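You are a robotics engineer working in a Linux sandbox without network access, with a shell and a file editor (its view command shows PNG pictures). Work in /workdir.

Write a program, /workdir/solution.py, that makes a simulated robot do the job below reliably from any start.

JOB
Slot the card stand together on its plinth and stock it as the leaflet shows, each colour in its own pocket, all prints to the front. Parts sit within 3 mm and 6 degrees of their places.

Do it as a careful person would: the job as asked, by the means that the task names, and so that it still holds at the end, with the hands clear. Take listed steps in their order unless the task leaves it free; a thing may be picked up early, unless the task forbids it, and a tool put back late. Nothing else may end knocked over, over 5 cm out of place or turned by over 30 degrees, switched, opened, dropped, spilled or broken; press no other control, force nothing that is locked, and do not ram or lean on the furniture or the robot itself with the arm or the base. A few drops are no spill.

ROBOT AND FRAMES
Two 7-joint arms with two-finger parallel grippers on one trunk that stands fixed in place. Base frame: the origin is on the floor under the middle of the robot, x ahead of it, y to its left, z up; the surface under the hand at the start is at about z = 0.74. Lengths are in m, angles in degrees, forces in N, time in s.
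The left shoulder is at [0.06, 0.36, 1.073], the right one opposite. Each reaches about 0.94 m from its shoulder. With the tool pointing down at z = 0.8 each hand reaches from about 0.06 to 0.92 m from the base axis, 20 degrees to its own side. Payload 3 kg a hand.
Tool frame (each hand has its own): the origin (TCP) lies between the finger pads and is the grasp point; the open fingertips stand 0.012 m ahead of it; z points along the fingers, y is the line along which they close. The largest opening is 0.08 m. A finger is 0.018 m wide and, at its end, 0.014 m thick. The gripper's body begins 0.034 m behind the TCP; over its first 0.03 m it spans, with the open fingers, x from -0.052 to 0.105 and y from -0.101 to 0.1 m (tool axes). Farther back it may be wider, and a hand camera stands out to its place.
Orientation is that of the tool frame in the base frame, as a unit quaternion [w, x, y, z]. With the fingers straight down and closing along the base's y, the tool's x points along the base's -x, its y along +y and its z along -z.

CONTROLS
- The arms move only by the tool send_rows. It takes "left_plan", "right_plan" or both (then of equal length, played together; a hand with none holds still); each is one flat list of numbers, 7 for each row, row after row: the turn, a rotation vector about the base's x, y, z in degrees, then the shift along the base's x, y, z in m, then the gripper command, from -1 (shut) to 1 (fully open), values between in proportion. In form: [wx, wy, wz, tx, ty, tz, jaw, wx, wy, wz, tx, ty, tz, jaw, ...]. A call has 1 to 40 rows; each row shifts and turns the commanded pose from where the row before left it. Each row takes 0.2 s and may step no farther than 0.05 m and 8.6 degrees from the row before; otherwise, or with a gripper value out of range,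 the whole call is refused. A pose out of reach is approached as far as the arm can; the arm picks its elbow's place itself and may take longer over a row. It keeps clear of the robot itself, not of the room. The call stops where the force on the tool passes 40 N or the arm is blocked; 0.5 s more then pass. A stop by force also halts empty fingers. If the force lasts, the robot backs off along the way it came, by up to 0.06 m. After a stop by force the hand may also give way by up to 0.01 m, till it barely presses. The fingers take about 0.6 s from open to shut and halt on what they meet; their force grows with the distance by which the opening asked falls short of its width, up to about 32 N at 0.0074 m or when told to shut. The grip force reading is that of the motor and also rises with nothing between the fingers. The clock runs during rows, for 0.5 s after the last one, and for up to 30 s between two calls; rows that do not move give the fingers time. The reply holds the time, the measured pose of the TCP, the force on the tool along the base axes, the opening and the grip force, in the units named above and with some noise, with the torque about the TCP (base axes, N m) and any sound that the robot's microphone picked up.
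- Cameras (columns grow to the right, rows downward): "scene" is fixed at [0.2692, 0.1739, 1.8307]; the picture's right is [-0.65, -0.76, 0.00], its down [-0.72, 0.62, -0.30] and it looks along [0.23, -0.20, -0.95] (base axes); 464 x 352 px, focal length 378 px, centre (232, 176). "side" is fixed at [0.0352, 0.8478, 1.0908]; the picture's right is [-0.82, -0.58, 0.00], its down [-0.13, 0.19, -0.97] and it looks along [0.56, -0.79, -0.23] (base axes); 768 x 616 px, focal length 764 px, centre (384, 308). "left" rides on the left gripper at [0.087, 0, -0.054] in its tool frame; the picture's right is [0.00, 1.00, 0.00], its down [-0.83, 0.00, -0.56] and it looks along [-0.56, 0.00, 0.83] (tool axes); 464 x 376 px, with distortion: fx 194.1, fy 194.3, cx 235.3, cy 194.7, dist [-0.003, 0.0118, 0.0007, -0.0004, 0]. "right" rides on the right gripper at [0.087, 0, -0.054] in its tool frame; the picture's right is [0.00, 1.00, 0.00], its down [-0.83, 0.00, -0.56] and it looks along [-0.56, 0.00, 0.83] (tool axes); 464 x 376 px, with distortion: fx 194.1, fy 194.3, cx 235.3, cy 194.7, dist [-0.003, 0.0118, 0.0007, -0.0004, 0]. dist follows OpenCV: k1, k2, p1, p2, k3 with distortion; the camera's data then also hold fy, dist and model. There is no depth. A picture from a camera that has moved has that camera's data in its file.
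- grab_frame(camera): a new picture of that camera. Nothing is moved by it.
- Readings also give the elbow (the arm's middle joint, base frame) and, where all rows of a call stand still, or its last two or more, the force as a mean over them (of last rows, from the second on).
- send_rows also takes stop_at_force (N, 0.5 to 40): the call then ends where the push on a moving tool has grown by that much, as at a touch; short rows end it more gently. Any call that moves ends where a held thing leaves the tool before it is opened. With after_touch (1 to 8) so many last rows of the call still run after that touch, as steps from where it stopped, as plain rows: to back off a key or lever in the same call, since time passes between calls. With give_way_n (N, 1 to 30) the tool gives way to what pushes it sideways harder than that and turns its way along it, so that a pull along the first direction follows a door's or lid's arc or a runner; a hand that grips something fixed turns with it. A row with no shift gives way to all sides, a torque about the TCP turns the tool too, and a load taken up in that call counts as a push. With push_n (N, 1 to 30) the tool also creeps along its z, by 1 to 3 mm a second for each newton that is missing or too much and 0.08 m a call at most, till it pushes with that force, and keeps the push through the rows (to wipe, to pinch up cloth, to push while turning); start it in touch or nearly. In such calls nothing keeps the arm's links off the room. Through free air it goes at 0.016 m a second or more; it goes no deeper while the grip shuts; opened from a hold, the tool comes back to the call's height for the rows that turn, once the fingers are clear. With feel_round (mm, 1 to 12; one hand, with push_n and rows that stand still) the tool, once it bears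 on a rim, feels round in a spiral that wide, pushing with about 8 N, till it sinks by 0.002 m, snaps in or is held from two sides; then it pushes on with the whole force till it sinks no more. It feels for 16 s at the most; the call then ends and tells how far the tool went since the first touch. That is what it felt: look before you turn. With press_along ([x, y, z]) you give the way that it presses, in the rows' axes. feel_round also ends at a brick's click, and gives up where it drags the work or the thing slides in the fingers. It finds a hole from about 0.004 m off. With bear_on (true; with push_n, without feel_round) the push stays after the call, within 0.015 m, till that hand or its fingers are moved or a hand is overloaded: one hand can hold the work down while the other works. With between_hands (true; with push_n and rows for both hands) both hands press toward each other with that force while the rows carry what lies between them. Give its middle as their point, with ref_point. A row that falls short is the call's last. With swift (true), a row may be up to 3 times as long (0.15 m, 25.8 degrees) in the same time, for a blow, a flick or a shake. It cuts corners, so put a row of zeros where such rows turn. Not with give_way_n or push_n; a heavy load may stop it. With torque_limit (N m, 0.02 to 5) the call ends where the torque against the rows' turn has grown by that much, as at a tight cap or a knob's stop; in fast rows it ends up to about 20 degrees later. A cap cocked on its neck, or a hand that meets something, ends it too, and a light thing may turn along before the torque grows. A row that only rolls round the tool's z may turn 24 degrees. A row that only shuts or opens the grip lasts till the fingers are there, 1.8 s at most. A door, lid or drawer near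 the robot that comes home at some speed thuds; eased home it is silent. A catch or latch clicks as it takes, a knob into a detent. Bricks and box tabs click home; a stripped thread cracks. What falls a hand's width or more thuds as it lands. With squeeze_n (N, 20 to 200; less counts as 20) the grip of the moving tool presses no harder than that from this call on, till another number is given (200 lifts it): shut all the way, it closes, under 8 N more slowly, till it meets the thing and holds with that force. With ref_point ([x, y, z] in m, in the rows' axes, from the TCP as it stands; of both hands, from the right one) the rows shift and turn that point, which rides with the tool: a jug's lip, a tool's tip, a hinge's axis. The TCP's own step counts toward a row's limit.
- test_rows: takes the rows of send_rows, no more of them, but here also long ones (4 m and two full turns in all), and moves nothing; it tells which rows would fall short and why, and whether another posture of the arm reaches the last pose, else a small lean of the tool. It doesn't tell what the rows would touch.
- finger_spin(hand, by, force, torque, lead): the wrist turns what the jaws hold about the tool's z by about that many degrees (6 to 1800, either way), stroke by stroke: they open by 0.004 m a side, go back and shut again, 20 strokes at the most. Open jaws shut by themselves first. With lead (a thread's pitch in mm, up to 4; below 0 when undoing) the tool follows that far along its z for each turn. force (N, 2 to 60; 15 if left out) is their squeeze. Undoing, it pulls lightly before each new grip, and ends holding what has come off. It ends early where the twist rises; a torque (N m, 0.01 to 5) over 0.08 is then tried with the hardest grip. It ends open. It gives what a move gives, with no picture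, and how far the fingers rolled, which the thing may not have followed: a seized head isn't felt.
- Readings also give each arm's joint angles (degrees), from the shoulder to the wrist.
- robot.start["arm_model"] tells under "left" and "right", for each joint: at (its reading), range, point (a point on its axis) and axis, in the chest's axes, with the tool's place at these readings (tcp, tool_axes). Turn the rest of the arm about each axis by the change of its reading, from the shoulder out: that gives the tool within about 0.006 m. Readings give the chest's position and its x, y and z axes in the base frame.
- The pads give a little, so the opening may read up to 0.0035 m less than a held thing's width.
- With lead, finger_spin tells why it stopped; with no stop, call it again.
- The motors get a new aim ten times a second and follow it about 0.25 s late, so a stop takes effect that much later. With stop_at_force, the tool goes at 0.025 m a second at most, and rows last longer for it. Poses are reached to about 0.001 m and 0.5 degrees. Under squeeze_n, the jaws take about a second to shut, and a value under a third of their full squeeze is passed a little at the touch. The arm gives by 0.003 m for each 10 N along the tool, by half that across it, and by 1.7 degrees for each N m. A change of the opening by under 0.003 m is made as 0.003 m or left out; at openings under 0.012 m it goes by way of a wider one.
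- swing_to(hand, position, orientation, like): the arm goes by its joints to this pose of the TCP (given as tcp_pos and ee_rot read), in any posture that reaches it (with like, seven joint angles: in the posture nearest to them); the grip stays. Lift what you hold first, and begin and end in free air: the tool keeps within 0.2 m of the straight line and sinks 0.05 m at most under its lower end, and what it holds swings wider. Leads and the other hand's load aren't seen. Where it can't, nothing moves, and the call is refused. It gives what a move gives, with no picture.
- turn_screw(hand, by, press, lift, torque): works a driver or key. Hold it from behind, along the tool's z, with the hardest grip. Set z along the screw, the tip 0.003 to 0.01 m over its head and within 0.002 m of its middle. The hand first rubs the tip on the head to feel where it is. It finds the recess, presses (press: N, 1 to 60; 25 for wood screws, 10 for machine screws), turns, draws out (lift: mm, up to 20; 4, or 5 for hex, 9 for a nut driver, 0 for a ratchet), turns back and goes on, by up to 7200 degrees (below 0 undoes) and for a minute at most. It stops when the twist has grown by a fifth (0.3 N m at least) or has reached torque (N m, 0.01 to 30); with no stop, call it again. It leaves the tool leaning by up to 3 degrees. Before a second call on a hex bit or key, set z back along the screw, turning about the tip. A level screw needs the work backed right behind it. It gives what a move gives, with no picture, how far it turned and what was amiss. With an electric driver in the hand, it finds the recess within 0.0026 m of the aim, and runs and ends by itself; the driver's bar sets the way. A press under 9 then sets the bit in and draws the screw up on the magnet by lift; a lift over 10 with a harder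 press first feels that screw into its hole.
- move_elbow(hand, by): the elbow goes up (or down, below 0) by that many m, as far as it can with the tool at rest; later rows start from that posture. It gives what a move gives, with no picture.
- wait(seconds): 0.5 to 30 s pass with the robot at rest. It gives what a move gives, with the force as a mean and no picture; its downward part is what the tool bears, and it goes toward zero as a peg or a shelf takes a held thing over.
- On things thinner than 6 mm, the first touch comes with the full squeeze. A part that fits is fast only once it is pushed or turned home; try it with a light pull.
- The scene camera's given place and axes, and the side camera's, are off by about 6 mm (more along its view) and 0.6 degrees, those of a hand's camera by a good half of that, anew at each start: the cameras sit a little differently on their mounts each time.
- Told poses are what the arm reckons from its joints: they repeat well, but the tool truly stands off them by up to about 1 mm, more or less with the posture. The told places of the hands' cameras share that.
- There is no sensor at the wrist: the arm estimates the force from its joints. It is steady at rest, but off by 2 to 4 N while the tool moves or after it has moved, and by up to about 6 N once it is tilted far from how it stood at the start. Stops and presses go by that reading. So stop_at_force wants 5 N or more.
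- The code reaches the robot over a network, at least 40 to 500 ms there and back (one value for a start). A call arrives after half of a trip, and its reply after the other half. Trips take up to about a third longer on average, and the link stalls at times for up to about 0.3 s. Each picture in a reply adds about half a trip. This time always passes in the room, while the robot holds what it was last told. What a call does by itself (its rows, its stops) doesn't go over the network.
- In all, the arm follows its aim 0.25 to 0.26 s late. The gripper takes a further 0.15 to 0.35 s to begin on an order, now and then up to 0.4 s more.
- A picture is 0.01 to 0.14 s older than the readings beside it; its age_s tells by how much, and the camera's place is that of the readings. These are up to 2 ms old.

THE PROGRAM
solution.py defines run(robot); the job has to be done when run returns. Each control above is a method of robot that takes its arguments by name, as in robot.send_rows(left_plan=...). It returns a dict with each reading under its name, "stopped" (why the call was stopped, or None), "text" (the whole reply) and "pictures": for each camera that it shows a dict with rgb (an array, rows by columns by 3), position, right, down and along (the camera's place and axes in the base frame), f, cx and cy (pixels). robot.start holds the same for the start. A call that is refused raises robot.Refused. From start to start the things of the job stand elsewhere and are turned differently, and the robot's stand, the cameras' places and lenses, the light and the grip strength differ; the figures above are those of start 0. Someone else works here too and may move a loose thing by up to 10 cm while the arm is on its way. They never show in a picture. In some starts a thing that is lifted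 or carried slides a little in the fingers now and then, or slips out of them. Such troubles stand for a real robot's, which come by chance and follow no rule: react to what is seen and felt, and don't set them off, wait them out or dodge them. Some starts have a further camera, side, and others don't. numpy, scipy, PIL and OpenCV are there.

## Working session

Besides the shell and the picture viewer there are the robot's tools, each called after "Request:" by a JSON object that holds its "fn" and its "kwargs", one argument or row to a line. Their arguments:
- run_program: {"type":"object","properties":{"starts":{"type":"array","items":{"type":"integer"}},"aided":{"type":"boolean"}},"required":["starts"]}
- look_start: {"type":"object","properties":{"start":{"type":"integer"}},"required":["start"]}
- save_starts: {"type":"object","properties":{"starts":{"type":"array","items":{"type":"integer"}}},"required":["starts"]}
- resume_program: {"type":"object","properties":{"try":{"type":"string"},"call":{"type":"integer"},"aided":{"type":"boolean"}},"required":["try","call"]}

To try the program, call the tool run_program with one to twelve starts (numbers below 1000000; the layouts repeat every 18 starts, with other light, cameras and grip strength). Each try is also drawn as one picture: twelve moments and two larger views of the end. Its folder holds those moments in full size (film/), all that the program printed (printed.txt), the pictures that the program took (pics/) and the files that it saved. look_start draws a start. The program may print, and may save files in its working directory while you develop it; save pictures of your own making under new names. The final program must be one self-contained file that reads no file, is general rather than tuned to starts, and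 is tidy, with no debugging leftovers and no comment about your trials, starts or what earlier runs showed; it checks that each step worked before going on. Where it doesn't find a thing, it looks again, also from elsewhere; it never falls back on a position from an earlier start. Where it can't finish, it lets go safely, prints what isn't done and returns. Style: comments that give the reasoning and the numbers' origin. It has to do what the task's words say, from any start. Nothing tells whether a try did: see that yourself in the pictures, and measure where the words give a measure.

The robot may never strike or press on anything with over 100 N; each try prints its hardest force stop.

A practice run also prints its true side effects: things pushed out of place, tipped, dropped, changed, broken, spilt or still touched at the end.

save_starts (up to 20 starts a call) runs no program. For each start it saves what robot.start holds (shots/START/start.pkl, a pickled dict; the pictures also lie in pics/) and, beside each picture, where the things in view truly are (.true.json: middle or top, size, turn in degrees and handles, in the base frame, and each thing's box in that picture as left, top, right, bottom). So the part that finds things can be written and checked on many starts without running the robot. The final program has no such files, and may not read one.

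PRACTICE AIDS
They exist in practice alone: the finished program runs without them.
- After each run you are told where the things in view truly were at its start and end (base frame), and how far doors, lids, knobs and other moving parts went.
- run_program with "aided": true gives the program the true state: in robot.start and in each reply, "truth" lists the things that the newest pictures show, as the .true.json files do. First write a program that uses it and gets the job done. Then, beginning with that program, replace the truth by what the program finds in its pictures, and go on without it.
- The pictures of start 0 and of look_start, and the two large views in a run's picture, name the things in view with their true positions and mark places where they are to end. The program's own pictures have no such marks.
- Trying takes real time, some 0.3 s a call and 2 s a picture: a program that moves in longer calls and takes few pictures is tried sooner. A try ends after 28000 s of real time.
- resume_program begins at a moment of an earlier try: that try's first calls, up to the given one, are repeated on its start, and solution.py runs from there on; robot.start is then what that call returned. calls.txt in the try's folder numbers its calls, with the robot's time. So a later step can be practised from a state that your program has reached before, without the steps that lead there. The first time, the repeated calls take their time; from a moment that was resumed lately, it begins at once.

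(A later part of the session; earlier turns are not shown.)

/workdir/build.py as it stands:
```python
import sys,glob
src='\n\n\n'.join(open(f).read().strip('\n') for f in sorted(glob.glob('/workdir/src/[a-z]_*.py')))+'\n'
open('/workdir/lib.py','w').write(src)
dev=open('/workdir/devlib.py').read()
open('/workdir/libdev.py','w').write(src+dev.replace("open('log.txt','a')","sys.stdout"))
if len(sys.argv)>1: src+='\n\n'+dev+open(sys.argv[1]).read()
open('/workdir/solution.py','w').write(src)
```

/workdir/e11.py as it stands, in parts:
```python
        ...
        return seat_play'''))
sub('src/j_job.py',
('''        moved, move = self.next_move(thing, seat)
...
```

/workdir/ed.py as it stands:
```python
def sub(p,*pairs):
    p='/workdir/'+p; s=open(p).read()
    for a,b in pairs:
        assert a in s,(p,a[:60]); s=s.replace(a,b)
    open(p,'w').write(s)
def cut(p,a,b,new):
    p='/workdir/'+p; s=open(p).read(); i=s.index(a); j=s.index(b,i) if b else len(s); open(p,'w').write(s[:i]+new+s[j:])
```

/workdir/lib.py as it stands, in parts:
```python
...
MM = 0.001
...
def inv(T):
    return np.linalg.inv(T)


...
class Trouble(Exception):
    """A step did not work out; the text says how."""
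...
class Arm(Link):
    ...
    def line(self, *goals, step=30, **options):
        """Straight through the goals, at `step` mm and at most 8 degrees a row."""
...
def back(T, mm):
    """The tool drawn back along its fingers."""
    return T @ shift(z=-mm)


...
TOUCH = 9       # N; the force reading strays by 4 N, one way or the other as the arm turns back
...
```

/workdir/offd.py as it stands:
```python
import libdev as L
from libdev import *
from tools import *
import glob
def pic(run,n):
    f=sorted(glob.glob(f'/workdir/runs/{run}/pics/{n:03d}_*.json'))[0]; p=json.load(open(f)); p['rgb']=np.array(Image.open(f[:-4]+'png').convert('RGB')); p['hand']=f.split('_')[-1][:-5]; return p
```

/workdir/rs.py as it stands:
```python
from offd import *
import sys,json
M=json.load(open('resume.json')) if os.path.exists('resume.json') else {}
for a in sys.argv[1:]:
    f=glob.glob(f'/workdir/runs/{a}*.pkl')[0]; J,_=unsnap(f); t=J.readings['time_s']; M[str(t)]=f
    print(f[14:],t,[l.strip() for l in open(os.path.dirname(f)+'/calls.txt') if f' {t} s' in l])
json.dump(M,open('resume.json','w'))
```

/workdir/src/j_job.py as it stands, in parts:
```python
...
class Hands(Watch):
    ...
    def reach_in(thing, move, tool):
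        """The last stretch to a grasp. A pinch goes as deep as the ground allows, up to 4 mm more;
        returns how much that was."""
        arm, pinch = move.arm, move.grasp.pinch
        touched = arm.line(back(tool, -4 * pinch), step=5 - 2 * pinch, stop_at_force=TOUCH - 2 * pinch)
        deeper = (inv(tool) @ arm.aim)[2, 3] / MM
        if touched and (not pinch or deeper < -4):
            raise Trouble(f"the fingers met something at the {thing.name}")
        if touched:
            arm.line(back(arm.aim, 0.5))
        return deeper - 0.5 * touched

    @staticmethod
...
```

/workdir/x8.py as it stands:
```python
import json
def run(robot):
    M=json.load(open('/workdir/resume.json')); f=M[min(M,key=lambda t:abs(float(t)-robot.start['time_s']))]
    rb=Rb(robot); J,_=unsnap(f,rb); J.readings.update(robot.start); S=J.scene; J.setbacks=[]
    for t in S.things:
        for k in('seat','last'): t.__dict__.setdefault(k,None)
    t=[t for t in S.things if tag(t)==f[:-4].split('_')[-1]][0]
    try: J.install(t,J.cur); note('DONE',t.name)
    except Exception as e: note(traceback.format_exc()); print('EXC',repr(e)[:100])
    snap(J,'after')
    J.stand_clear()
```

```bash
cd /workdir && grep -v "swing\|contrast\|pack:" runs/030_start63/log.txt | cut -c1-200 | grep -v "send_ . [0-9]*  t" | head -90
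```

```text
[387] ADVANCE price sign
[387]   inspect price sign right
[397]     fit 2 price sign:0.49/88 | price sign[ 0.22 -1.33 -0.   -0.    0.   -1.24]
[397]   SEARCH price sign
[404]     fit 3 price sign:0.94/86 | price sign[ 2.49 -1.34  0.39  2.13 -2.02  3.52]
[404]    FIND price sign True (array([ 390.46, -167.75,  750.1 ]), array([-0.06, -1.  , -0.04]))
[404]     fit 3 price sign:0.95/86 | price sign[ 0.01  0.   -0.07  0.02 -0.02  0.02]
[404]     fit 3 price sign:0.80/86 | price sign[-0.42  0.   -0.28 -0.   -0.28  0.  ]
[404]     fit 3 price sign:0.80/86 | price sign[-0.42  0.   -0.28 -0.   -0.28  0.  ]
[408]     fit 2 price sign:0.95/107 | price sign[ 0.57 -0.   -0.35 -0.   -0.28  0.  ]
[408]     darkness 1.0
[408]     fit 2 price sign:0.95/107 | price sign[ 0.03 -0.03  0.   -0.03 -0.    0.26]
[408]     fit 2 price sign:0.94/107 | price sign[ 0.01 -0.    0.   -0.   -0.01  0.  ]
[408]     fit 2 price sign:0.94/107 | price sign[ 0.01 -0.    0.   -0.   -0.01  0.  ]
[408]   pick price sign left cost 7.3 w 70 open 80 at [ 0.  11.5 22. ] dir [-0. -1. -0.] lean [-0.  0. -1.]
[415]     fit 1 price sign:0.99/72 | price sign[ 1.42 -0.   -1.44 -0.   -0.5   0.  ]
[415]     fit 3 price sign:0.72/180 | price sign[ 0.58  0.   -0.59 -0.   -0.28  0.  ]
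[418]    send_ l 15 {'stop_at_force': 7} t 647.3 [ 388.3 -166.7  760.1] F [-1.9, 2.1, 4.1] gap 79.4 
[419]    send_ l 1 {'squeeze_n': 200} t 649.0 [ 388.5 -167.   760.4] F [0.3, -0.1, 4.4] gap 68.9 
[420]   SETDOWN price sign [ 0.37 -0.2   0.75] [0. 1. 0.]
[426]   RIVAL price sign [ 0.24 -2.8  -2.1  -0.61 -0.03  0.44]
[428]    send_ l 10 {'stop_at_force': 9} t 663.6 [ 365.9 -178.3  760.3] F [-0.4, 0.3, 0.1] gap 68.9 stopped in row 10 (left hand): the force on the tool changed by as much as was asked; the commanded 
[430] ADVANCE price sign
[430]   inspect price sign left
[439]     fit 2 price sign:0.99/93 | price sign[-1.44 -0.    1.3   0.    0.3   0.  ]
[439]     darkness 1.0
[439]     fit 2 price sign:1.00/93 | price sign[-0.08 -0.17 -0.01 -0.   -0.03  0.08]
[439]     fit 2 price sign:1.00/93 | price sign[-0.08 -0.    0.01  0.    0.05  0.  ]
[439]     fit 2 price sign:1.00/93 | price sign[-0.08 -0.    0.01  0.    0.05  0.  ]
[439]   pick price sign left cost 7.6 w 70 open 80 at [ 0.   14.39 28.  ] dir [-0.   -0.87 -0.5 ] lean [ 0.01 -0.5  -0.87]
[444]     fit 1 price sign:1.00/53 | price sign[ 0.79 -0.   -0.76 -0.   -0.44 -0.  ]
[444]     fit 3 price sign:0.98/145 | price sign[ 0.19  0.   -0.21 -0.   -0.02  0.  ]
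[447]    send_ l 15 {'stop_at_force': 7} t 698.8 [ 365.3 -174.9  763.1] F [0.8, 1.3, 3.7] gap 79.8 
[448]    send_ l 1 {'squeeze_n': 200} t 700.6 [ 365.2 -175.2  763.1] F [2.1, -1.6, 3.1] gap 68.9 
[449]   SETDOWN price sign [ 0.37 -0.18  0.75] [0. 0. 1.]
[457]    send_ l 10 {'stop_at_force': 9} t 713.9 [ 351.6 -181.8  774.1] F [-1.9, 1.0, 1.8] gap 68.9 stopped in row 10 (left hand): the force on the tool changed by as much as was asked; the commanded 
[459] ADVANCE price sign
[459]   inspect price sign right
[468]     fit 2 price sign:0.93/101 | price sign[-0.11 -0.58  0.    0.   -0.    0.62]
[468]     darkness 1.0
[468]     fit 2 price sign:0.93/101 | price sign[ 0.03  0.03  0.    0.04 -0.11  0.01]
[468]     fit 2 price sign:0.94/101 | price sign[ 0.   -0.03  0.    0.   -0.    0.06]
[468]     fit 2 price sign:0.94/101 | price sign[ 0.   -0.03  0.    0.   -0.    0.06]
[468]   pick price sign right cost 2.2 w 70 open 80 at [ 0.  0. 34.] dir [-0.    0.57 -0.82] lean [-0.57 -0.01 -0.82]
[472]     fit 1 price sign:0.88/52 | price sign[-0.54  0.09  0.   -0.   -0.   -0.68]
[472]     fit 3 price sign:0.88/152 | price sign[-0.04  0.02 -0.    0.   -0.   -0.29]
[475]    send_ r 9 {'stop_at_force': 9} t 746.8 [ 365.6 -180.7  781.6] F [0.5, -0.2, 1.9] gap 80.1 
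[476]    send_ r 1 {'squeeze_n': 200} t 748.7 [ 365.7 -180.7  781.7] F [0.5, -0.2, 1.8] gap 70.0 
[477]   heights (np.int64(17), np.int64(11))
[481]     fit 1 plinth:0.96/77 board 1:1.00/63 board 2:1.00/143 board 3:0.99/182 board 4:0.94/17 cheek 1:0.80/5 cheek 2:0.80/5 shelf 1:0.96/101 shelf 2:0.98/157 shelf 3:0.81/132 | plinth[-0.5  -0.05  
[486]     fit 2 plinth:0.99/179 price sign:1.00/93 board 1:0.99/145 board 2:0.99/239 board 3:0.98/90 board 4:0.99/69 cheek 1:0.93/15 cheek 2:0.96/27 shelf 1:0.93/271 shelf 2:0.86/70 shelf 3:0.95/256 |
[486]    REL price sign [ 0.19 -1.28 30.41  0.84 -0.11 -0.25] eye [-168.33  -37.82  189.64]
[488]    send_ r 14 {'stop_at_force': 9} t 764.6 [437.7  94.2 789.8] F [-0.9, 0.1, 0.1] gap 70.0 stopped in row 14 (right hand): the force on the tool changed by as much as was asked; the commanded po
[489]   FOOT [ 0.  0.  0.  0.  0. -0.]
[491]     fit 2 plinth:1.00/187 price sign:0.99/90 board 1:0.91/165 board 2:0.99/198 board 3:0.98/90 board 4:1.00/69 cheek 1:0.82/17 cheek 2:0.93/30 shelf 1:0.92/326 shelf 2:0.83/71 shelf 3:0.96/251 |
[491]    REL price sign [ 3.8  -4.83 15.47  0.83  0.03 -0.19] eye [-168.13  -37.89  189.88]
[493]    send_ r 11 {'stop_at_force': 9} t 770.2 [442.6  98.6 778.7] F [-0.7, 1.3, -0.4] gap 70.0 stopped in row 11 (right hand): the force on the tool changed by as much as was asked; the commanded p
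[497]     fit 2 plinth:1.00/249 price sign:1.00/82 board 1:1.00/290 board 2:0.99/271 board 3:0.97/90 board 4:1.00/69 cheek 1:0.89/18 cheek 2:0.87/30 shelf 1:0.94/255 shelf 2:0.85/71 shelf 3:0.97/228 |
[497]    REL price sign [-0.14 -0.23 -0.    0.18 -0.09  0.01] eye [-167.99  -38.41  190.13]
[497]   inspect price sign right
[499]     fit 1 price sign:1.00/30 | price sign[-0.24  0.04 -0.    0.02 -0.11 -0.04]
[499]     darkness 0.97
[499] DONE price sign
```

```bash
cd /workdir && grep  "red pack\|swing\|send_" runs/030_start63/log.txt | cut -c1-120 | sed -n 22,80p; cat runs/030_start63/printed.txt | head; ls runs/030_start63/film runs/030_start63/pics | head -60 | tr '\n' ' '
```

```text
[417]    send_ l 1  t 643.7 [ 389.1 -166.9  802.1] F [-1.1, -0.3, -0.3] gap 80.1 
[418]    send_ l 15 {'stop_at_force': 7} t 647.3 [ 388.3 -166.7  760.1] F [-1.9, 2.1, 4.1] gap 79.4 
[419]    send_ l 1 {'squeeze_n': 200} t 649.0 [ 388.5 -167.   760.4] F [0.3, -0.1, 4.4] gap 68.9 
[420]    send_ l 5  t 650.5 [ 388.9 -166.3  797.5] F [0.3, 0.3, -1.0] gap 68.9 
[421]    swing l 0  t 652.8 [ 365.2 -179.5  782.8] F [0.9, -1.3, 0.0] gap 68.9 
[422]    swing r 0  t 656.0 [ 528.2 -492.4 1069. ] F [0.2, 0.4, -0.2] gap 80.1 
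[423]    swing r 0  t 658.9 [524.3 -52.6 989.4] F [0.8, -3.1, 1.3] gap 80.1 
[427]    send_ l 1  t 661.0 [ 365.4 -177.9  772.6] F [0.9, -1.4, 0.3] gap 68.9 
[428]    send_ l 10 {'stop_at_force': 9} t 663.6 [ 365.9 -178.3  760.3] F [-0.4, 0.3, 0.1] gap 68.9 stopped in row 10 (l
[429]    send_ l 1  t 664.6 [ 364.4 -177.8  760.6] F [-0.7, -0.9, -0.4] gap 79.8 
[430]    send_ l 4  t 666.0 [ 364.5 -177.4  815.7] F [0.3, -0.2, -0.5] gap 79.8 
[431]    swing r 0  t 670.4 [ 526.4 -496.  1069.8] F [0.0, 0.9, -1.1] gap 80.1 
[432]    swing r 0  t 673.3 [ 229.1 -722.4 1100.1] F [0.1, 1.0, -0.7] gap 80.1 
[433]    swing l 0  t 674.7 [ 341.9 -219.6  874.1] F [-0.2, -0.5, 0.3] gap 79.8 
[435]    swing l 0  t 677.2 [ 516.4   80.2 1032.2] F [-0.7, -1.1, -0.1] gap 79.8 
[436]    swing l 0  t 679.6 [ 450.9  359.2 1100.1] F [-0.3, -0.6, -0.8] gap 79.8 
[437]    swing l 0  t 682.4 [468.6  82.4 965.7] F [-1.9, 0.1, 1.5] gap 79.8 
[438]    swing l 0  t 684.5 [ 216.4 -179.6  785.1] F [-2.0, -0.1, -0.1] gap 79.8 
[440]    send_ l 2  t 688.6 [ 216.  -180.5  839.9] F [-1.6, -0.4, 1.7] gap 79.8 
[441]    swing l 0  t 690.4 [ 203.  -154.   793.3] F [-0.1, -1.0, -1.5] gap 79.8 
[442]    swing l 0  t 692.3 [ 365.3 -144.8  867.1] F [1.7, -2.1, -2.0] gap 79.8 
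[443]    send_ l 2  t 693.2 [ 364.8 -145.5  812.4] F [1.5, -1.4, -1.3] gap 79.8 
[445]    send_ l 1  t 694.5 [ 365.1 -145.4  812.1] F [1.4, -1.0, -2.0] gap 79.8 
[446]    send_ l 1  t 695.2 [ 364.7 -153.7  799.3] F [0.7, -0.9, -2.0] gap 79.8 
[447]    send_ l 15 {'stop_at_force': 7} t 698.8 [ 365.3 -174.9  763.1] F [0.8, 1.3, 3.7] gap 79.8 
[448]    send_ l 1 {'squeeze_n': 200} t 700.6 [ 365.2 -175.2  763.1] F [2.1, -1.6, 3.1] gap 68.9 
[449]    send_ l 5  t 702.2 [ 364.7 -175.1  801.4] F [0.4, -1.6, -2.1] gap 68.9 
[450]    swing l 0  t 705.5 [ 354.  -180.3  929.2] F [-2.6, -0.3, 0.7] gap 68.9 
[451]    send_ l 4  t 707.0 [ 353.9 -179.9  798.5] F [-1.2, -0.4, 1.3] gap 68.9 
[452]    swing r 0  t 710.0 [ 395.8 -361.5  856.2] F [-0.6, 1.0, 0.5] gap 80.1 
[456]    send_ l 1  t 711.3 [ 352.4 -180.9  787.8] F [-2.1, -0.4, 1.6] gap 68.9 
[457]    send_ l 10 {'stop_at_force': 9} t 713.9 [ 351.6 -181.8  774.1] F [-1.9, 1.0, 1.8] gap 68.9 stopped in row 10 (l
[458]    send_ l 1  t 715.1 [ 352.7 -181.3  774.3] F [-1.3, 0.1, 1.3] gap 79.8 
[459]    send_ l 4  t 716.5 [ 304.5 -182.   801.6] F [-1.0, -1.3, 1.0] gap 79.8 
[460]    send_ l 3  t 718.4 [ 304.8 -181.2  891.4] F [-1.1, 0.8, 1.7] gap 79.8 
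[461]    swing l 0  t 721.2 [ 553.9  393.3 1010.2] F [-2.9, -0.3, 0.5] gap 79.8 
[462]    swing l 0  t 724.1 [ 228.7  721.7 1100. ] F [-0.7, -1.0, 0.4] gap 79.8 
[463]    send_ r 2  t 726.0 [ 396.7 -360.8  911.4] F [-0.4, 1.5, 1.3] gap 80.1 
[464]    swing r 0  t 731.1 [ 388.6 -180.6  924.5] F [0.6, 0.6, 0.4] gap 80.1 
[465]    send_ r 1  t 731.9 [ 389.  -180.3  899.9] F [0.3, -0.2, 1.1] gap 80.1 
[467]    swing r 0  t 736.6 [252.6 -84.9 804.2] F [-0.4, -0.5, -1.3] gap 80.1 
[469]    send_ r 1  t 738.5 [252.6 -85.2 829.1] F [-0.9, -0.6, -3.0] gap 80.1 
[470]    swing r 0  t 741.6 [ 397.4 -179.1  851.8] F [0.1, 0.1, 0.2] gap 80.1 
[471]    send_ r 1  t 742.5 [ 397.  -179.4  827.1] F [-0.7, -1.3, 1.5] gap 80.1 
[473]    send_ r 1  t 743.7 [ 397.  -179.4  827.3] F [-0.5, -2.0, 1.6] gap 80.1 
[474]    send_ r 1  t 744.5 [ 388.2 -180.4  814.9] F [1.6, -1.1, 2.8] gap 80.1 
[475]    send_ r 9 {'stop_at_force': 9} t 746.8 [ 365.6 -180.7  781.6] F [0.5, -0.2, 1.9] gap 80.1 
[476]    send_ r 1 {'squeeze_n': 200} t 748.7 [ 365.7 -180.7  781.7] F [0.5, -0.2, 1.8] gap 70.0 
[477]    send_ r 5  t 750.3 [ 365.2 -180.7  821.7] F [0.5, -0.9, -1.3] gap 70.0 
[478]    send_ r 2  t 751.4 [ 365.1 -180.4  877.4] F [0.3, -0.6, -1.8] gap 70.0 
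[479]    swing r 0  t 754.4 [440.8  97.8 934.7] F [0.8, 0.1, -1.8] gap 70.0 
[480]    send_ r 2  t 755.3 [440.6  97.4 879.7] F [-0.4, 2.1, -0.7] gap 70.0 
[482]    send_ r 3  t 756.9 [440.   97.8 810.8] F [-0.9, 1.6, 1.2] gap 70.0 
[483]    swing l 0  t 759.5 [471.7 268.4 844.3] F [1.1, -0.9, -1.7] gap 79.8 
[487]    send_ r 1  t 761.2 [437.8  94.6 812.3] F [-0.8, 0.8, -1.7] gap 70.0 
[488]    send_ r 14 {'stop_at_force': 9} t 764.6 [437.7  94.2 789.8] F [-0.9, 0.1, 0.1] gap 70.0 stopped in row 14 (righ
[489]    send_ r 1  t 765.4 [437.8  93.9 797.5] F [-1.4, 1.5, -2.9] gap 70.0 
[492]    send_ r 2  t 767.1 [442.2  98.5 795.8] F [-0.1, 0.5, -0.7] gap 70.0 
[493]    send_ r 11 {'stop_at_force': 9} t 770.2 [442.6  98.6 778.7] F [-0.7, 1.3, -0.4] gap 70.0 stopped in row 11 (rig
runs/030_start63/film: 00_592s.png 01_624s.png 02_624s.png 03_659s.png 04_659s.png 05_694s.png 06_694s.png 07_731s.png 08_731s.png 09_770s.png 10_770s.png 11_784s.png  runs/030_start63/pics: 436_right.json 436_right.png 440_right.json 440_right.png 443_right.json 443_right.png 445_right.json 445_right.png 447_right.json 447_right.png 449_right.json 449_right.png 452_right.json 452_right.png 459_left.json 459_left.png 469_right.json 469_right.png 470_left.json 470_left.png 471_right.json 471_right.png 479_left.json 479_left.png 484_left.json 484_left.png 489_left.json 489_left.png 499_right.json 499_right.png 500_left.json 500_left.png 501_right.json 501_right.png 513_right.json 513_right.png 515_right.json 515_right.png 519_right.json 519_right.png 528_right.json 528_right.png 531_left.json 531_left.png 532_right.json 
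```

```bash
cd /workdir && python -c "
import cv2,glob,numpy as np
F=sorted(glob.glob('runs/030_start63/film/*.png')); I=[cv2.imread(f) for f in F]; print([i.shape for i in I][:2])
I=[I[k] for k in (0,1,3,5,7,9)]
h,w=I[0].shape[:2]
C=[cv2.resize(i[int(h*.45):,int(w*.15):int(w*.75)],None,fx=1.6*464/w,fy=1.6*464/w) for i in I]
cv2.imwrite('v/a.png',np.vstack([np.hstack(C[:3]),np.hstack(C[3:])]))
"
```

```text
[(400, 640, 3), (400, 640, 3)]
```

View /workdir/v/a.png

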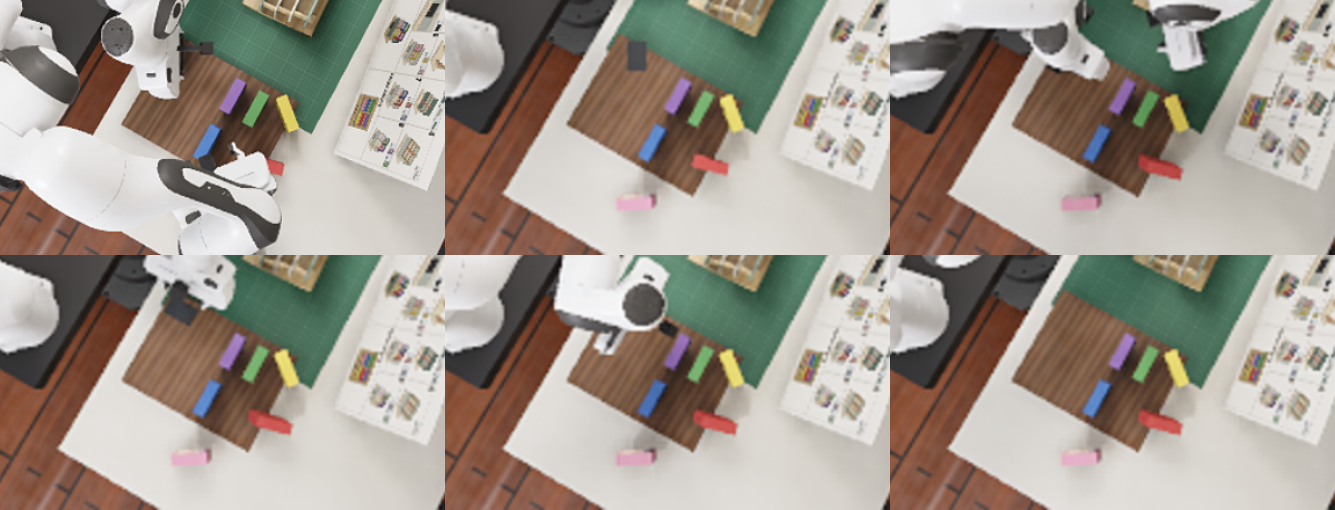

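```bash
cd /workdir && cat > e12.py <<'EOF'
from ed import *
sub('src/j_job.py',
('''        deeper = (inv(tool) @ arm.aim)[2, 3] / MM
        if touched and (not pinch or deeper < -4):
            raise Trouble(f"the fingers met something at the {thing.name}")
        if touched:
            arm.line(back(arm.aim, 0.5))
        return deeper - 0.5 * touched
''','''        deeper = pinch * (inv(tool) @ arm.tool)[2, 3] / MM
        if touched and (not pinch or deeper < -3):
            raise Trouble(f"the fingers met something at the {thing.name}")
        if pinch:  # the fingertips are to skim the ground, not drag it
            arm.line(back(arm.aim, max((inv(tool) @ arm.aim)[2, 3] / MM - deeper, 0.5)))
        return deeper
'''))
EOF
python e12.py && python build.py x8.py
```

```text
(no output)
```

Request:
{"fn": "resume_program", "kwargs": {
  "try": "028_start61",
  "call": 410
}}

```text
start 61: the program ran to its end; ended at 741 s after 43 calls; force stops 0; side effects: none; picture: runs/031_start61/film.png
truly, at the start (base frame, m): card stand plinth middle [0.458, -0.002, 0.748], turned -102.0 degrees; price sign middle [0.315, 0.293, 0.77], turned -76.0 degrees; low cross board middle [0.358, 0.304, 0.777], turned -76.0 degrees; cross board middle [0.402, 0.314, 0.792], turned -76.0 degrees; cross board middle [0.446, 0.325, 0.792], turned -76.0 degrees; tall cross board middle [0.489, 0.336, 0.797], turned -76.0 degrees; stepped cheek middle [0.533, 0.347, 0.802], turned -76.0 degrees; stepped cheek middle [0.577, 0.357, 0.802], turned -76.0 degrees; pocket shelf middle [0.295, -0.31, 0.778], turned -90.0 degrees; pocket shelf middle [0.354, -0.31, 0.778], turned -90.0 degrees; pocket shelf middle [0.413, -0.31, 0.778], turned -90.0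 degrees; note card pack middle [0.539, -0.397, 0.798], turned 96.0 degrees; note card pack middle [0.587, -0.335, 0.798], turned -81.0 degrees; note card pack middle [0.472, -0.366, 0.798], turned -90.0 degrees; note card pack middle [0.738, -0.367, 0.79], turned 32.0 degrees; note card pack middle [0.528, -0.254, 0.798], turned -90.0 degrees
truly, at the end (base frame, m): card stand plinth middle [0.46, -0.005, 0.748], turned -102.0 degrees; price sign middle [0.388, 0.01, 0.767], turned -102.0 degrees; low cross board middle [0.419, 0.004, 0.787], turned -102.0 degrees; cross board middle [0.454, -0.004, 0.802], turned -102.0 degrees; cross board middle [0.489, -0.011, 0.832], turned -102.0 degrees; tall cross board middle [0.524, -0.018, 0.867], turned -102.0 degrees; stepped cheek middle [0.457, -0.076, 0.799], turned -12.0 degrees; stepped cheek middle [0.486, 0.061, 0.799], turned -12.0 degrees; pocket shelf middle [0.471, -0.008, 0.842], turned 78.0 degrees; pocket shelf middle [0.506, -0.014, 0.872], turned 78.0 degrees; pocket shelf middle [0.437, 0.001, 0.812], turned -102.0 degrees; note card pack middle [0.539, -0.397, 0.798], turned 96.0 degrees; note card pack middle [0.587, -0.335, 0.798], turned -81.0 degrees; note card pack middle [0.472, -0.366, 0.798], turned -90.0 degrees; note card pack middle [0.738, -0.367, 0.79], turned 32.0 degrees; note card pack middle [0.528, -0.254, 0.798], turned -90.0 degrees
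```

Request:
{"fn": "resume_program", "kwargs": {
  "try": "023_start43",
  "call": 203
}}

```text
start 43: the program ran to its end; ended at 540 s after 92 calls; force stops 0; side effects: none; picture: runs/032_start43/film.png
truly, at the start (base frame, m): card stand plinth middle [0.458, -0.002, 0.748], turned -102.0 degrees; price sign middle [0.315, 0.293, 0.77], turned -76.0 degrees; low cross board middle [0.358, 0.304, 0.777], turned -76.0 degrees; cross board middle [0.402, 0.314, 0.792], turned -76.0 degrees; cross board middle [0.446, 0.325, 0.792], turned -76.0 degrees; tall cross board middle [0.489, 0.336, 0.797], turned -76.0 degrees; stepped cheek middle [0.533, 0.347, 0.802], turned -76.0 degrees; stepped cheek middle [0.577, 0.357, 0.802], turned -76.0 degrees; pocket shelf middle [0.295, -0.31, 0.778], turned -90.0 degrees; pocket shelf middle [0.354, -0.31, 0.778], turned -90.0 degrees; pocket shelf middle [0.413, -0.31, 0.778], turned -90.0 degrees; note card pack middle [0.539, -0.397, 0.798], turned 96.0 degrees; note card pack middle [0.587, -0.335, 0.798], turned -81.0 degrees; note card pack middle [0.472, -0.366, 0.798], turned -90.0 degrees; note card pack middle [0.738, -0.367, 0.79], turned 32.0 degrees; note card pack middle [0.528, -0.254, 0.798], turned -90.0 degrees
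truly, at the end (base frame, m): card stand plinth middle [0.458, -0.003, 0.748], turned -102.0 degrees; price sign middle [0.315, 0.293, 0.77], turned -76.0 degrees; low cross board middle [0.417, 0.007, 0.787], turned -103.0 degrees; cross board middle [0.452, -0.001, 0.802], turned -102.0 degrees; cross board middle [0.487, -0.009, 0.832], turned -103.0 degrees; tall cross board middle [0.32, -0.149, 0.79], turned -179.0 degrees; stepped cheek middle [0.454, -0.073, 0.799], turned -12.0 degrees; stepped cheek middle [0.485, 0.063, 0.799], turned -13.0 degrees; pocket shelf middle [0.295, -0.31, 0.778], turned -90.0 degrees; pocket shelf middle [0.354, -0.31, 0.778], turned -90.0 degrees; pocket shelf middle [0.413, -0.31, 0.778], turned -90.0 degrees; note card pack middle [0.539, -0.397, 0.798], turned 96.0 degrees; note card pack middle [0.587, -0.335, 0.798], turned -81.0 degrees; note card pack middle [0.472, -0.366, 0.798], turned -90.0 degrees; note card pack middle [0.738, -0.367, 0.79], turned 32.0 degrees; note card pack middle [0.528, -0.254, 0.798], turned -90.0 degrees
```

```bash
cd /workdir && cat > sh.sh <<'EOF'
grep -v "swing\|contrast\|pack:\|darkness\|  fit \|heights\|RECOVER" runs/$1*/log.txt | grep -v "send_ . [0-9]*  t" | sed 's/stopped in row.*/TOUCH/' | cut -c1-170 | awk '!/Traceback|File |\^\^|~~/' | uniq | head -${2:-60}
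EOF
bash sh.sh 031; echo; bash sh.sh 032
```

```text
[412] ADVANCE price sign
[412]   inspect price sign left
[419]   pick price sign left cost 2.7 w 70 open 80 at [ 0.  0. 34.] dir [-0.    0.71 -0.71] lean [ 0.36 -0.61 -0.71]
[425]    send_ l 9 {'stop_at_force': 9} t 690.8 [591.4 163.5 774.2] F [-1.9, -1.0, 1.1] gap 79.9 
[426]    send_ l 1 {'squeeze_n': 200} t 692.5 [591.3 163.6 774.2] F [-2.0, -0.8, 1.1] gap 70.0 
[437]    REL price sign [-0.7  -1.57 30.63 -0.13 -0.06 -0.98] eye [215.84  11.   180.02]
[439]    send_ l 14 {'stop_at_force': 9} t 716.6 [382.5   7.6 790.6] F [-2.0, -0.3, 1.7] gap 70.0 TOUCH
[440]   FOOT [-0.  0.  0. -0. -0. -0.]
[442]    REL price sign [ 3.8  -4.63 17.29  0.7  -0.11 -0.1 ] eye [215.82  10.77 179.89]
[444]    send_ l 12 {'stop_at_force': 9} t 723.0 [388.1   9.8 779.5] F [-1.6, -1.1, 1.1] gap 70.0 TOUCH
[448]    REL price sign [ 0.08 -0.04 -0.01  0.36  0.15  0.06] eye [215.83  10.65 180.13]
[448]   inspect price sign left
[450] DONE price sign

[203] ADVANCE board 3
[203]   SEARCH board 3
[211]    FIND board 3 True (array([482.24, 313.12, 791.28]), array([ 0.  , -0.27,  0.96]))
[211]   aside board 4 True
[211]   inspect board 4 left
[213]   aside board 4 True
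[213]   pick board 4 left cost 3.7 w 5 open 23 at [  0.    0.  100.1] dir [ 0.  0. -1.] lean [-0.02 -0.   -1.  ]
[218]    send_ l 8 {'stop_at_force': 9} t 399.2 [494.7 337.1 848.3] F [-1.1, 0.0, 0.5] gap 22.7 
[219]    send_ l 1 {'squeeze_n': 200} t 400.6 [494.6 337.5 848.2] F [-1.1, -0.3, 0.7] gap 4.3 
[220]   SETDOWN board 4 [ 0.32 -0.15  0.74] [0. 0. 1.]
[225]    send_ l 10 {'stop_at_force': 9} t 412.0 [ 320.9 -150.3  840.3] F [-4.2, 0.6, 0.0] gap 4.3 TOUCH
[227] ADVANCE board 3
[227]   inspect board 3 left
[232]   SEARCH board 3
[238]    FIND board 3 True (array([504.93, 317.55, 766.87]), array([0., 1., 0.]))
[243]   pick board 3 left cost 6.7 w 27 open 61 at [ 89.2 -11.5   2.5] dir [ 0.  1. -0.] lean [-0.  0. -1.]
[250]    send_ l 15 {'stop_at_force': 7} t 457.1 [481.7 222.  774.6] F [-1.3, 0.4, 1.6] gap 61.6 
[252]    send_ l 1 {'squeeze_n': 200} t 459.8 [481.7 222.1 774.6] F [-1.4, 0.5, 1.5] gap 26.3 
[253]   HANDOVER board 3 [0.54 0.1  1.01] [ 0.   -0.77  0.64]
[260]   RIVAL board 3 [  2.83   4.32 -16.5   -5.42 -11.33  -2.13]
[266]    send_ r 19 {'stop_at_force': 9} t 495.2 [ 518.8   42.7 1044.1] F [-0.9, -1.2, 0.3] gap 23.0 
[267]    send_ r 1 {'squeeze_n': 200} t 496.5 [ 519.2   43.  1044.3] F [-0.1, -0.1, 1.3] gap 5.0 
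[269] ADVANCE board 3
[278]    REL board 3 [ 0.21 -1.23 75.63 -0.64 -1.03  0.01] eye [-128.22  136.99  266.38]
[280]    send_ r 10 {'stop_at_force': 9} t 519.3 [484.5  -9.1 903.9] F [0.2, -1.4, -1.6] gap 5.0 
[282]    REL board 3 [ 0.33 -1.85 31.25  0.04 -0.51 -0.03] eye [-128.71  136.61  267.93]
[284]    send_ r 19 {'stop_at_force': 9} t 525.5 [486.7  -9.3 868.8] F [-0.5, 0.7, 5.9] gap 5.0 
[287]    REL board 3 [-1.08 -0.22 -0.26 -0.08  2.83  0.23] eye [-128.65  136.3   266.94]
[291]    REL board 3 [-0.17  1.19 -0.    0.62  0.    0.03] eye [-128.25  135.34  266.89]
[291] DONE board 3
```

Request:
{"fn": "resume_program", "kwargs": {
  "try": "023_start49",
  "call": 563
}}

```text
start 49: the program ran to its end; ended at 1330 s after 74 calls; force stops 0; side effects: none; picture: runs/033_start49/film.png
truly, at the start (base frame, m): card stand plinth middle [0.516, 0.065, 0.748], turned -90.0 degrees; price sign middle [0.387, 0.319, 0.77], turned -77.0 degrees; low cross board middle [0.431, 0.329, 0.777], turned -77.0 degrees; cross board middle [0.475, 0.339, 0.792], turned -77.0 degrees; cross board middle [0.519, 0.349, 0.792], turned -77.0 degrees; tall cross board middle [0.563, 0.359, 0.797], turned -77.0 degrees; stepped cheek middle [0.607, 0.369, 0.802], turned -77.0 degrees; stepped cheek middle [0.65, 0.378, 0.802], turned -77.0 degrees; pocket shelf middle [0.304, -0.164, 0.774], turned -97.0 degrees; pocket shelf middle [0.404, -0.21, 0.778], turned -90.0 degrees; pocket shelf middle [0.463, -0.21, 0.778], turned -90.0 degrees; note card pack middle [0.598, -0.399, 0.752], turned -133.0 degrees; note card pack middle [0.701, -0.143, 0.768], turned -89.0 degrees; note card pack middle [0.522, -0.266, 0.798], turned -90.0 degrees; note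 card pack middle [0.733, -0.25, 0.79], turned 60.0 degrees; note card pack middle [0.578, -0.154, 0.798], turned -90.0 degrees
truly, at the end (base frame, m): card stand plinth middle [0.517, 0.066, 0.748], turned -90.0 degrees; price sign middle [0.443, 0.066, 0.767], turned -90.0 degrees; low cross board middle [0.474, 0.066, 0.787], turned -90.0 degrees; cross board middle [0.51, 0.066, 0.802], turned -90.0 degrees; cross board middle [0.546, 0.066, 0.832], turned -90.0 degrees; tall cross board middle [0.582, 0.066, 0.867], turned -90.0 degrees; stepped cheek middle [0.528, -0.004, 0.799], turned 0.0 degrees; stepped cheek middle [0.528, 0.136, 0.799], turned 0.0 degrees; pocket shelf middle [0.564, 0.065, 0.872], turned 90.0 degrees; pocket shelf middle [0.528, 0.067, 0.842], turned 90.0 degrees; pocket shelf middle [0.491, 0.067, 0.812], turned -90.0 degrees; note card pack middle [0.598, -0.399, 0.752], turned -133.0 degrees; note card pack middle [0.701, -0.143, 0.767], turned -89.0 degrees; note card pack middle [0.522, -0.266, 0.798], turned -90.0 degrees; note card pack middle [0.733, -0.25, 0.79], turned 60.0 degrees; note card pack middle [0.578, -0.154, 0.798], turned -90.0 degrees
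```

Request:
{"fn": "resume_program", "kwargs": {
  "try": "027_start55",
  "call": 585
}}

```text
start 55: the program ran to its end; ended at 1558 s after 179 calls; force stops 0; side effects: none; picture: runs/034_start55/film.png
truly, at the start (base frame, m): card stand plinth middle [0.528, -0.066, 0.748], turned -90.0 degrees; price sign middle [0.383, 0.251, 0.77], turned -96.0 degrees; low cross board middle [0.428, 0.246, 0.777], turned -96.0 degrees; cross board middle [0.473, 0.241, 0.792], turned -96.0 degrees; cross board middle [0.518, 0.236, 0.792], turned -96.0 degrees; tall cross board middle [0.562, 0.231, 0.797], turned -96.0 degrees; stepped cheek middle [0.607, 0.226, 0.802], turned -96.0 degrees; stepped cheek middle [0.652, 0.221, 0.802], turned -96.0 degrees; pocket shelf middle [0.345, -0.36, 0.778], turned -90.0 degrees; pocket shelf middle [0.404, -0.36, 0.778], turned -90.0 degrees; pocket shelf middle [0.463, -0.36, 0.778], turned -90.0 degrees; note card pack middle [0.624, -0.543, 0.752], turned -2.0 degrees; note card pack middle [0.701, -0.405, 0.79], turned 46.0 degrees; note card pack middle [0.525, -0.472, 0.798], turned 75.0 degrees; note card pack middle [0.791, -0.304, 0.79], turned 0.0 degrees; note card pack middle [0.578, -0.304, 0.798], turned -90.0 degrees
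truly, at the end (base frame, m): card stand plinth middle [0.528, -0.066, 0.748], turned -90.0 degrees; price sign middle [0.467, -0.067, 0.771], turned -90.0 degrees; low cross board middle [0.485, -0.067, 0.787], turned -90.0 degrees; cross board middle [0.521, -0.067, 0.802], turned -90.0 degrees; cross board middle [0.557, -0.067, 0.832], turned -90.0 degrees; tall cross board middle [0.593, -0.067, 0.867], turned -90.0 degrees; stepped cheek middle [0.539, -0.137, 0.799], turned 0.0 degrees; stepped cheek middle [0.539, 0.004, 0.799], turned 0.0 degrees; pocket shelf middle [0.502, -0.066, 0.812], turned 90.0 degrees; pocket shelf middle [0.574, -0.067, 0.872], turned 90.0 degrees; pocket shelf middle [0.538, -0.066, 0.842], turned -90.0 degrees; note card pack middle [0.624, -0.543, 0.752], turned -2.0 degrees; note card pack middle [0.701, -0.405, 0.79], turned 46.0 degrees; note card pack middle [0.525, -0.472, 0.798], turned 75.0 degrees; note card pack middle [0.791, -0.304, 0.79], turned 0.0 degrees; note card pack middle [0.578, -0.304, 0.798], turned -90.0 degrees
EXC NoWay('there is no way to grasp the price sign')
```

```bash
cd /workdir; cp -r src src_bak6; bash sh.sh 033 40; echo; bash sh.sh 034 40
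```

```text
[567] ADVANCE price sign
[567]   SEARCH price sign
[575]    FIND price sign True (array([449.12,  66.42, 757.07]), array([-0.04,  1.  , -0.02]))
[575]   inspect price sign right
[579]   pick price sign right cost 8.0 w 70 open 80 at [  0.   -14.35  13.  ] dir [-0.    0.71  0.71] lean [ 0.71  0.   -0.71]
[584]    send_ r 15 {'stop_at_force': 7} t 1228.5 [442.1  67.2 770.5] F [-2.4, 2.8, 3.4] gap 79.9 
[586]    send_ r 1 {'squeeze_n': 200} t 1231.5 [442.   67.1 770.5] F [-1.9, 2.3, 1.3] gap 69.4 
[587]   SETDOWN price sign [ 0.37 -0.2   0.75] [ 0. -1.  0.]
[596]    send_ r 10 {'stop_at_force': 9} t 1248.5 [ 365. -219.  763.] F [-1.4, 2.6, 3.5] gap 69.4 TOUCH
[598] ADVANCE price sign
[598]   inspect price sign right
[605]   pick price sign right cost 7.9 w 70 open 80 at [  0.   -14.39  28.  ] dir [-0.    0.87 -0.5 ] lean [-0.    0.5  -0.87]
[612]    send_ r 15 {'stop_at_force': 7} t 1281.2 [ 364.5 -231.   763. ] F [-1.6, -0.7, -1.8] gap 80.0 TOUCH
[614]    send_ r 1 {'squeeze_n': 200} t 1284.2 [ 364.2 -231.9  762.9] F [-1.5, -0.6, -1.2] gap 68.9 
[624]    REL price sign [ 0.01  0.61 31.27 -0.2   1.07  0.15] eye [-154.95  -47.88  168.34]
[626]    send_ r 14 {'stop_at_force': 9} t 1305.6 [425.4  61.4 782.5] F [-3.7, 3.3, 2.4] gap 69.0 TOUCH
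[627]   FOOT [ 0. -0.  0. -0. -0. -0.]
[629]    REL price sign [ 3.98 -5.12 18.4  -1.32  0.59 -0.08] eye [-154.8   -47.91  168.36]
[631]    send_ r 13 {'stop_at_force': 9} t 1313.2 [430.2  66.2 770.9] F [-3.5, 1.9, 0.6] gap 69.0 TOUCH
[635]    REL price sign [-0.17 -0.13 -0.    0.05  0.02 -0.1 ] eye [-154.68  -48.06  168.46]
[635]   inspect price sign right
[637] DONE price sign

[590] ADVANCE price sign
[590]   SEARCH price sign
[598]    FIND price sign True (array([457.  , -60.82, 773.7 ]), array([-0.18, -0.37,  0.91]))
[598]   inspect price sign right
[605]   pick price sign right cost 7.5 w 70 open 80 at [  0.   -14.35  13.  ] dir [-0.    0.71  0.71] lean [ 0.43  0.07 -0.9 ]
[608] TROUBLE in pick : the price sign has been moved
[608] ADVANCE price sign
[608]   inspect price sign right
[614]   SEARCH price sign
[621]    FIND price sign False 
[629]    FIND price sign True (array([470.08, -68.78, 759.46]), array([-0.05, -1.  ,  0.03]))
[633]   SEARCH price sign
[640]   RIVAL price sign [-0.11  0.44 10.5  -0.45 -0.08  0.1 ]
[640]    FIND price sign False 
[648]   RIVAL price sign [-0.04  0.77 10.5  -0.76 -0.04  0.1 ]
[648]    FIND price sign False 
[674]    FIND price sign True (array([472.81, -66.74, 757.18]), array([-0.03,  0.99, -0.17]))
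[680] TROUBLE in next_move : there is no way to grasp the price sign
[680] ADVANCE price sign
[680] TROUBLE in next_move : there is no way to grasp the price sign
[680]   inspect price sign right
[684] TROUBLE in next_move : there is no way to grasp the price sign
[684] ADVANCE price sign
[684] TROUBLE in next_move : there is no way to grasp the price sign
[684]   inspect price sign right
[688] TROUBLE in next_move : there is no way to grasp the price sign
[688] ADVANCE price sign
[688] TROUBLE in next_move : there is no way to grasp the price sign
[688]   inspect price sign right
[692] TROUBLE in next_move : there is no way to grasp the price sign
[692] ADVANCE price sign
[692] TROUBLE in next_move : there is no way to grasp the price sign
[692]   inspect price sign right
[696] TROUBLE in next_move : there is no way to grasp the price sign
[696] ADVANCE price sign
[696] TROUBLE in next_move : there is no way to grasp the price sign
[696]   inspect price sign right
[701]   SEARCH price sign
[707]    FIND price sign True (array([471.32, -66.89, 750.41]), array([ 0.  ,  0.98, -0.2 ]))
[712]   SEARCH price sign
```

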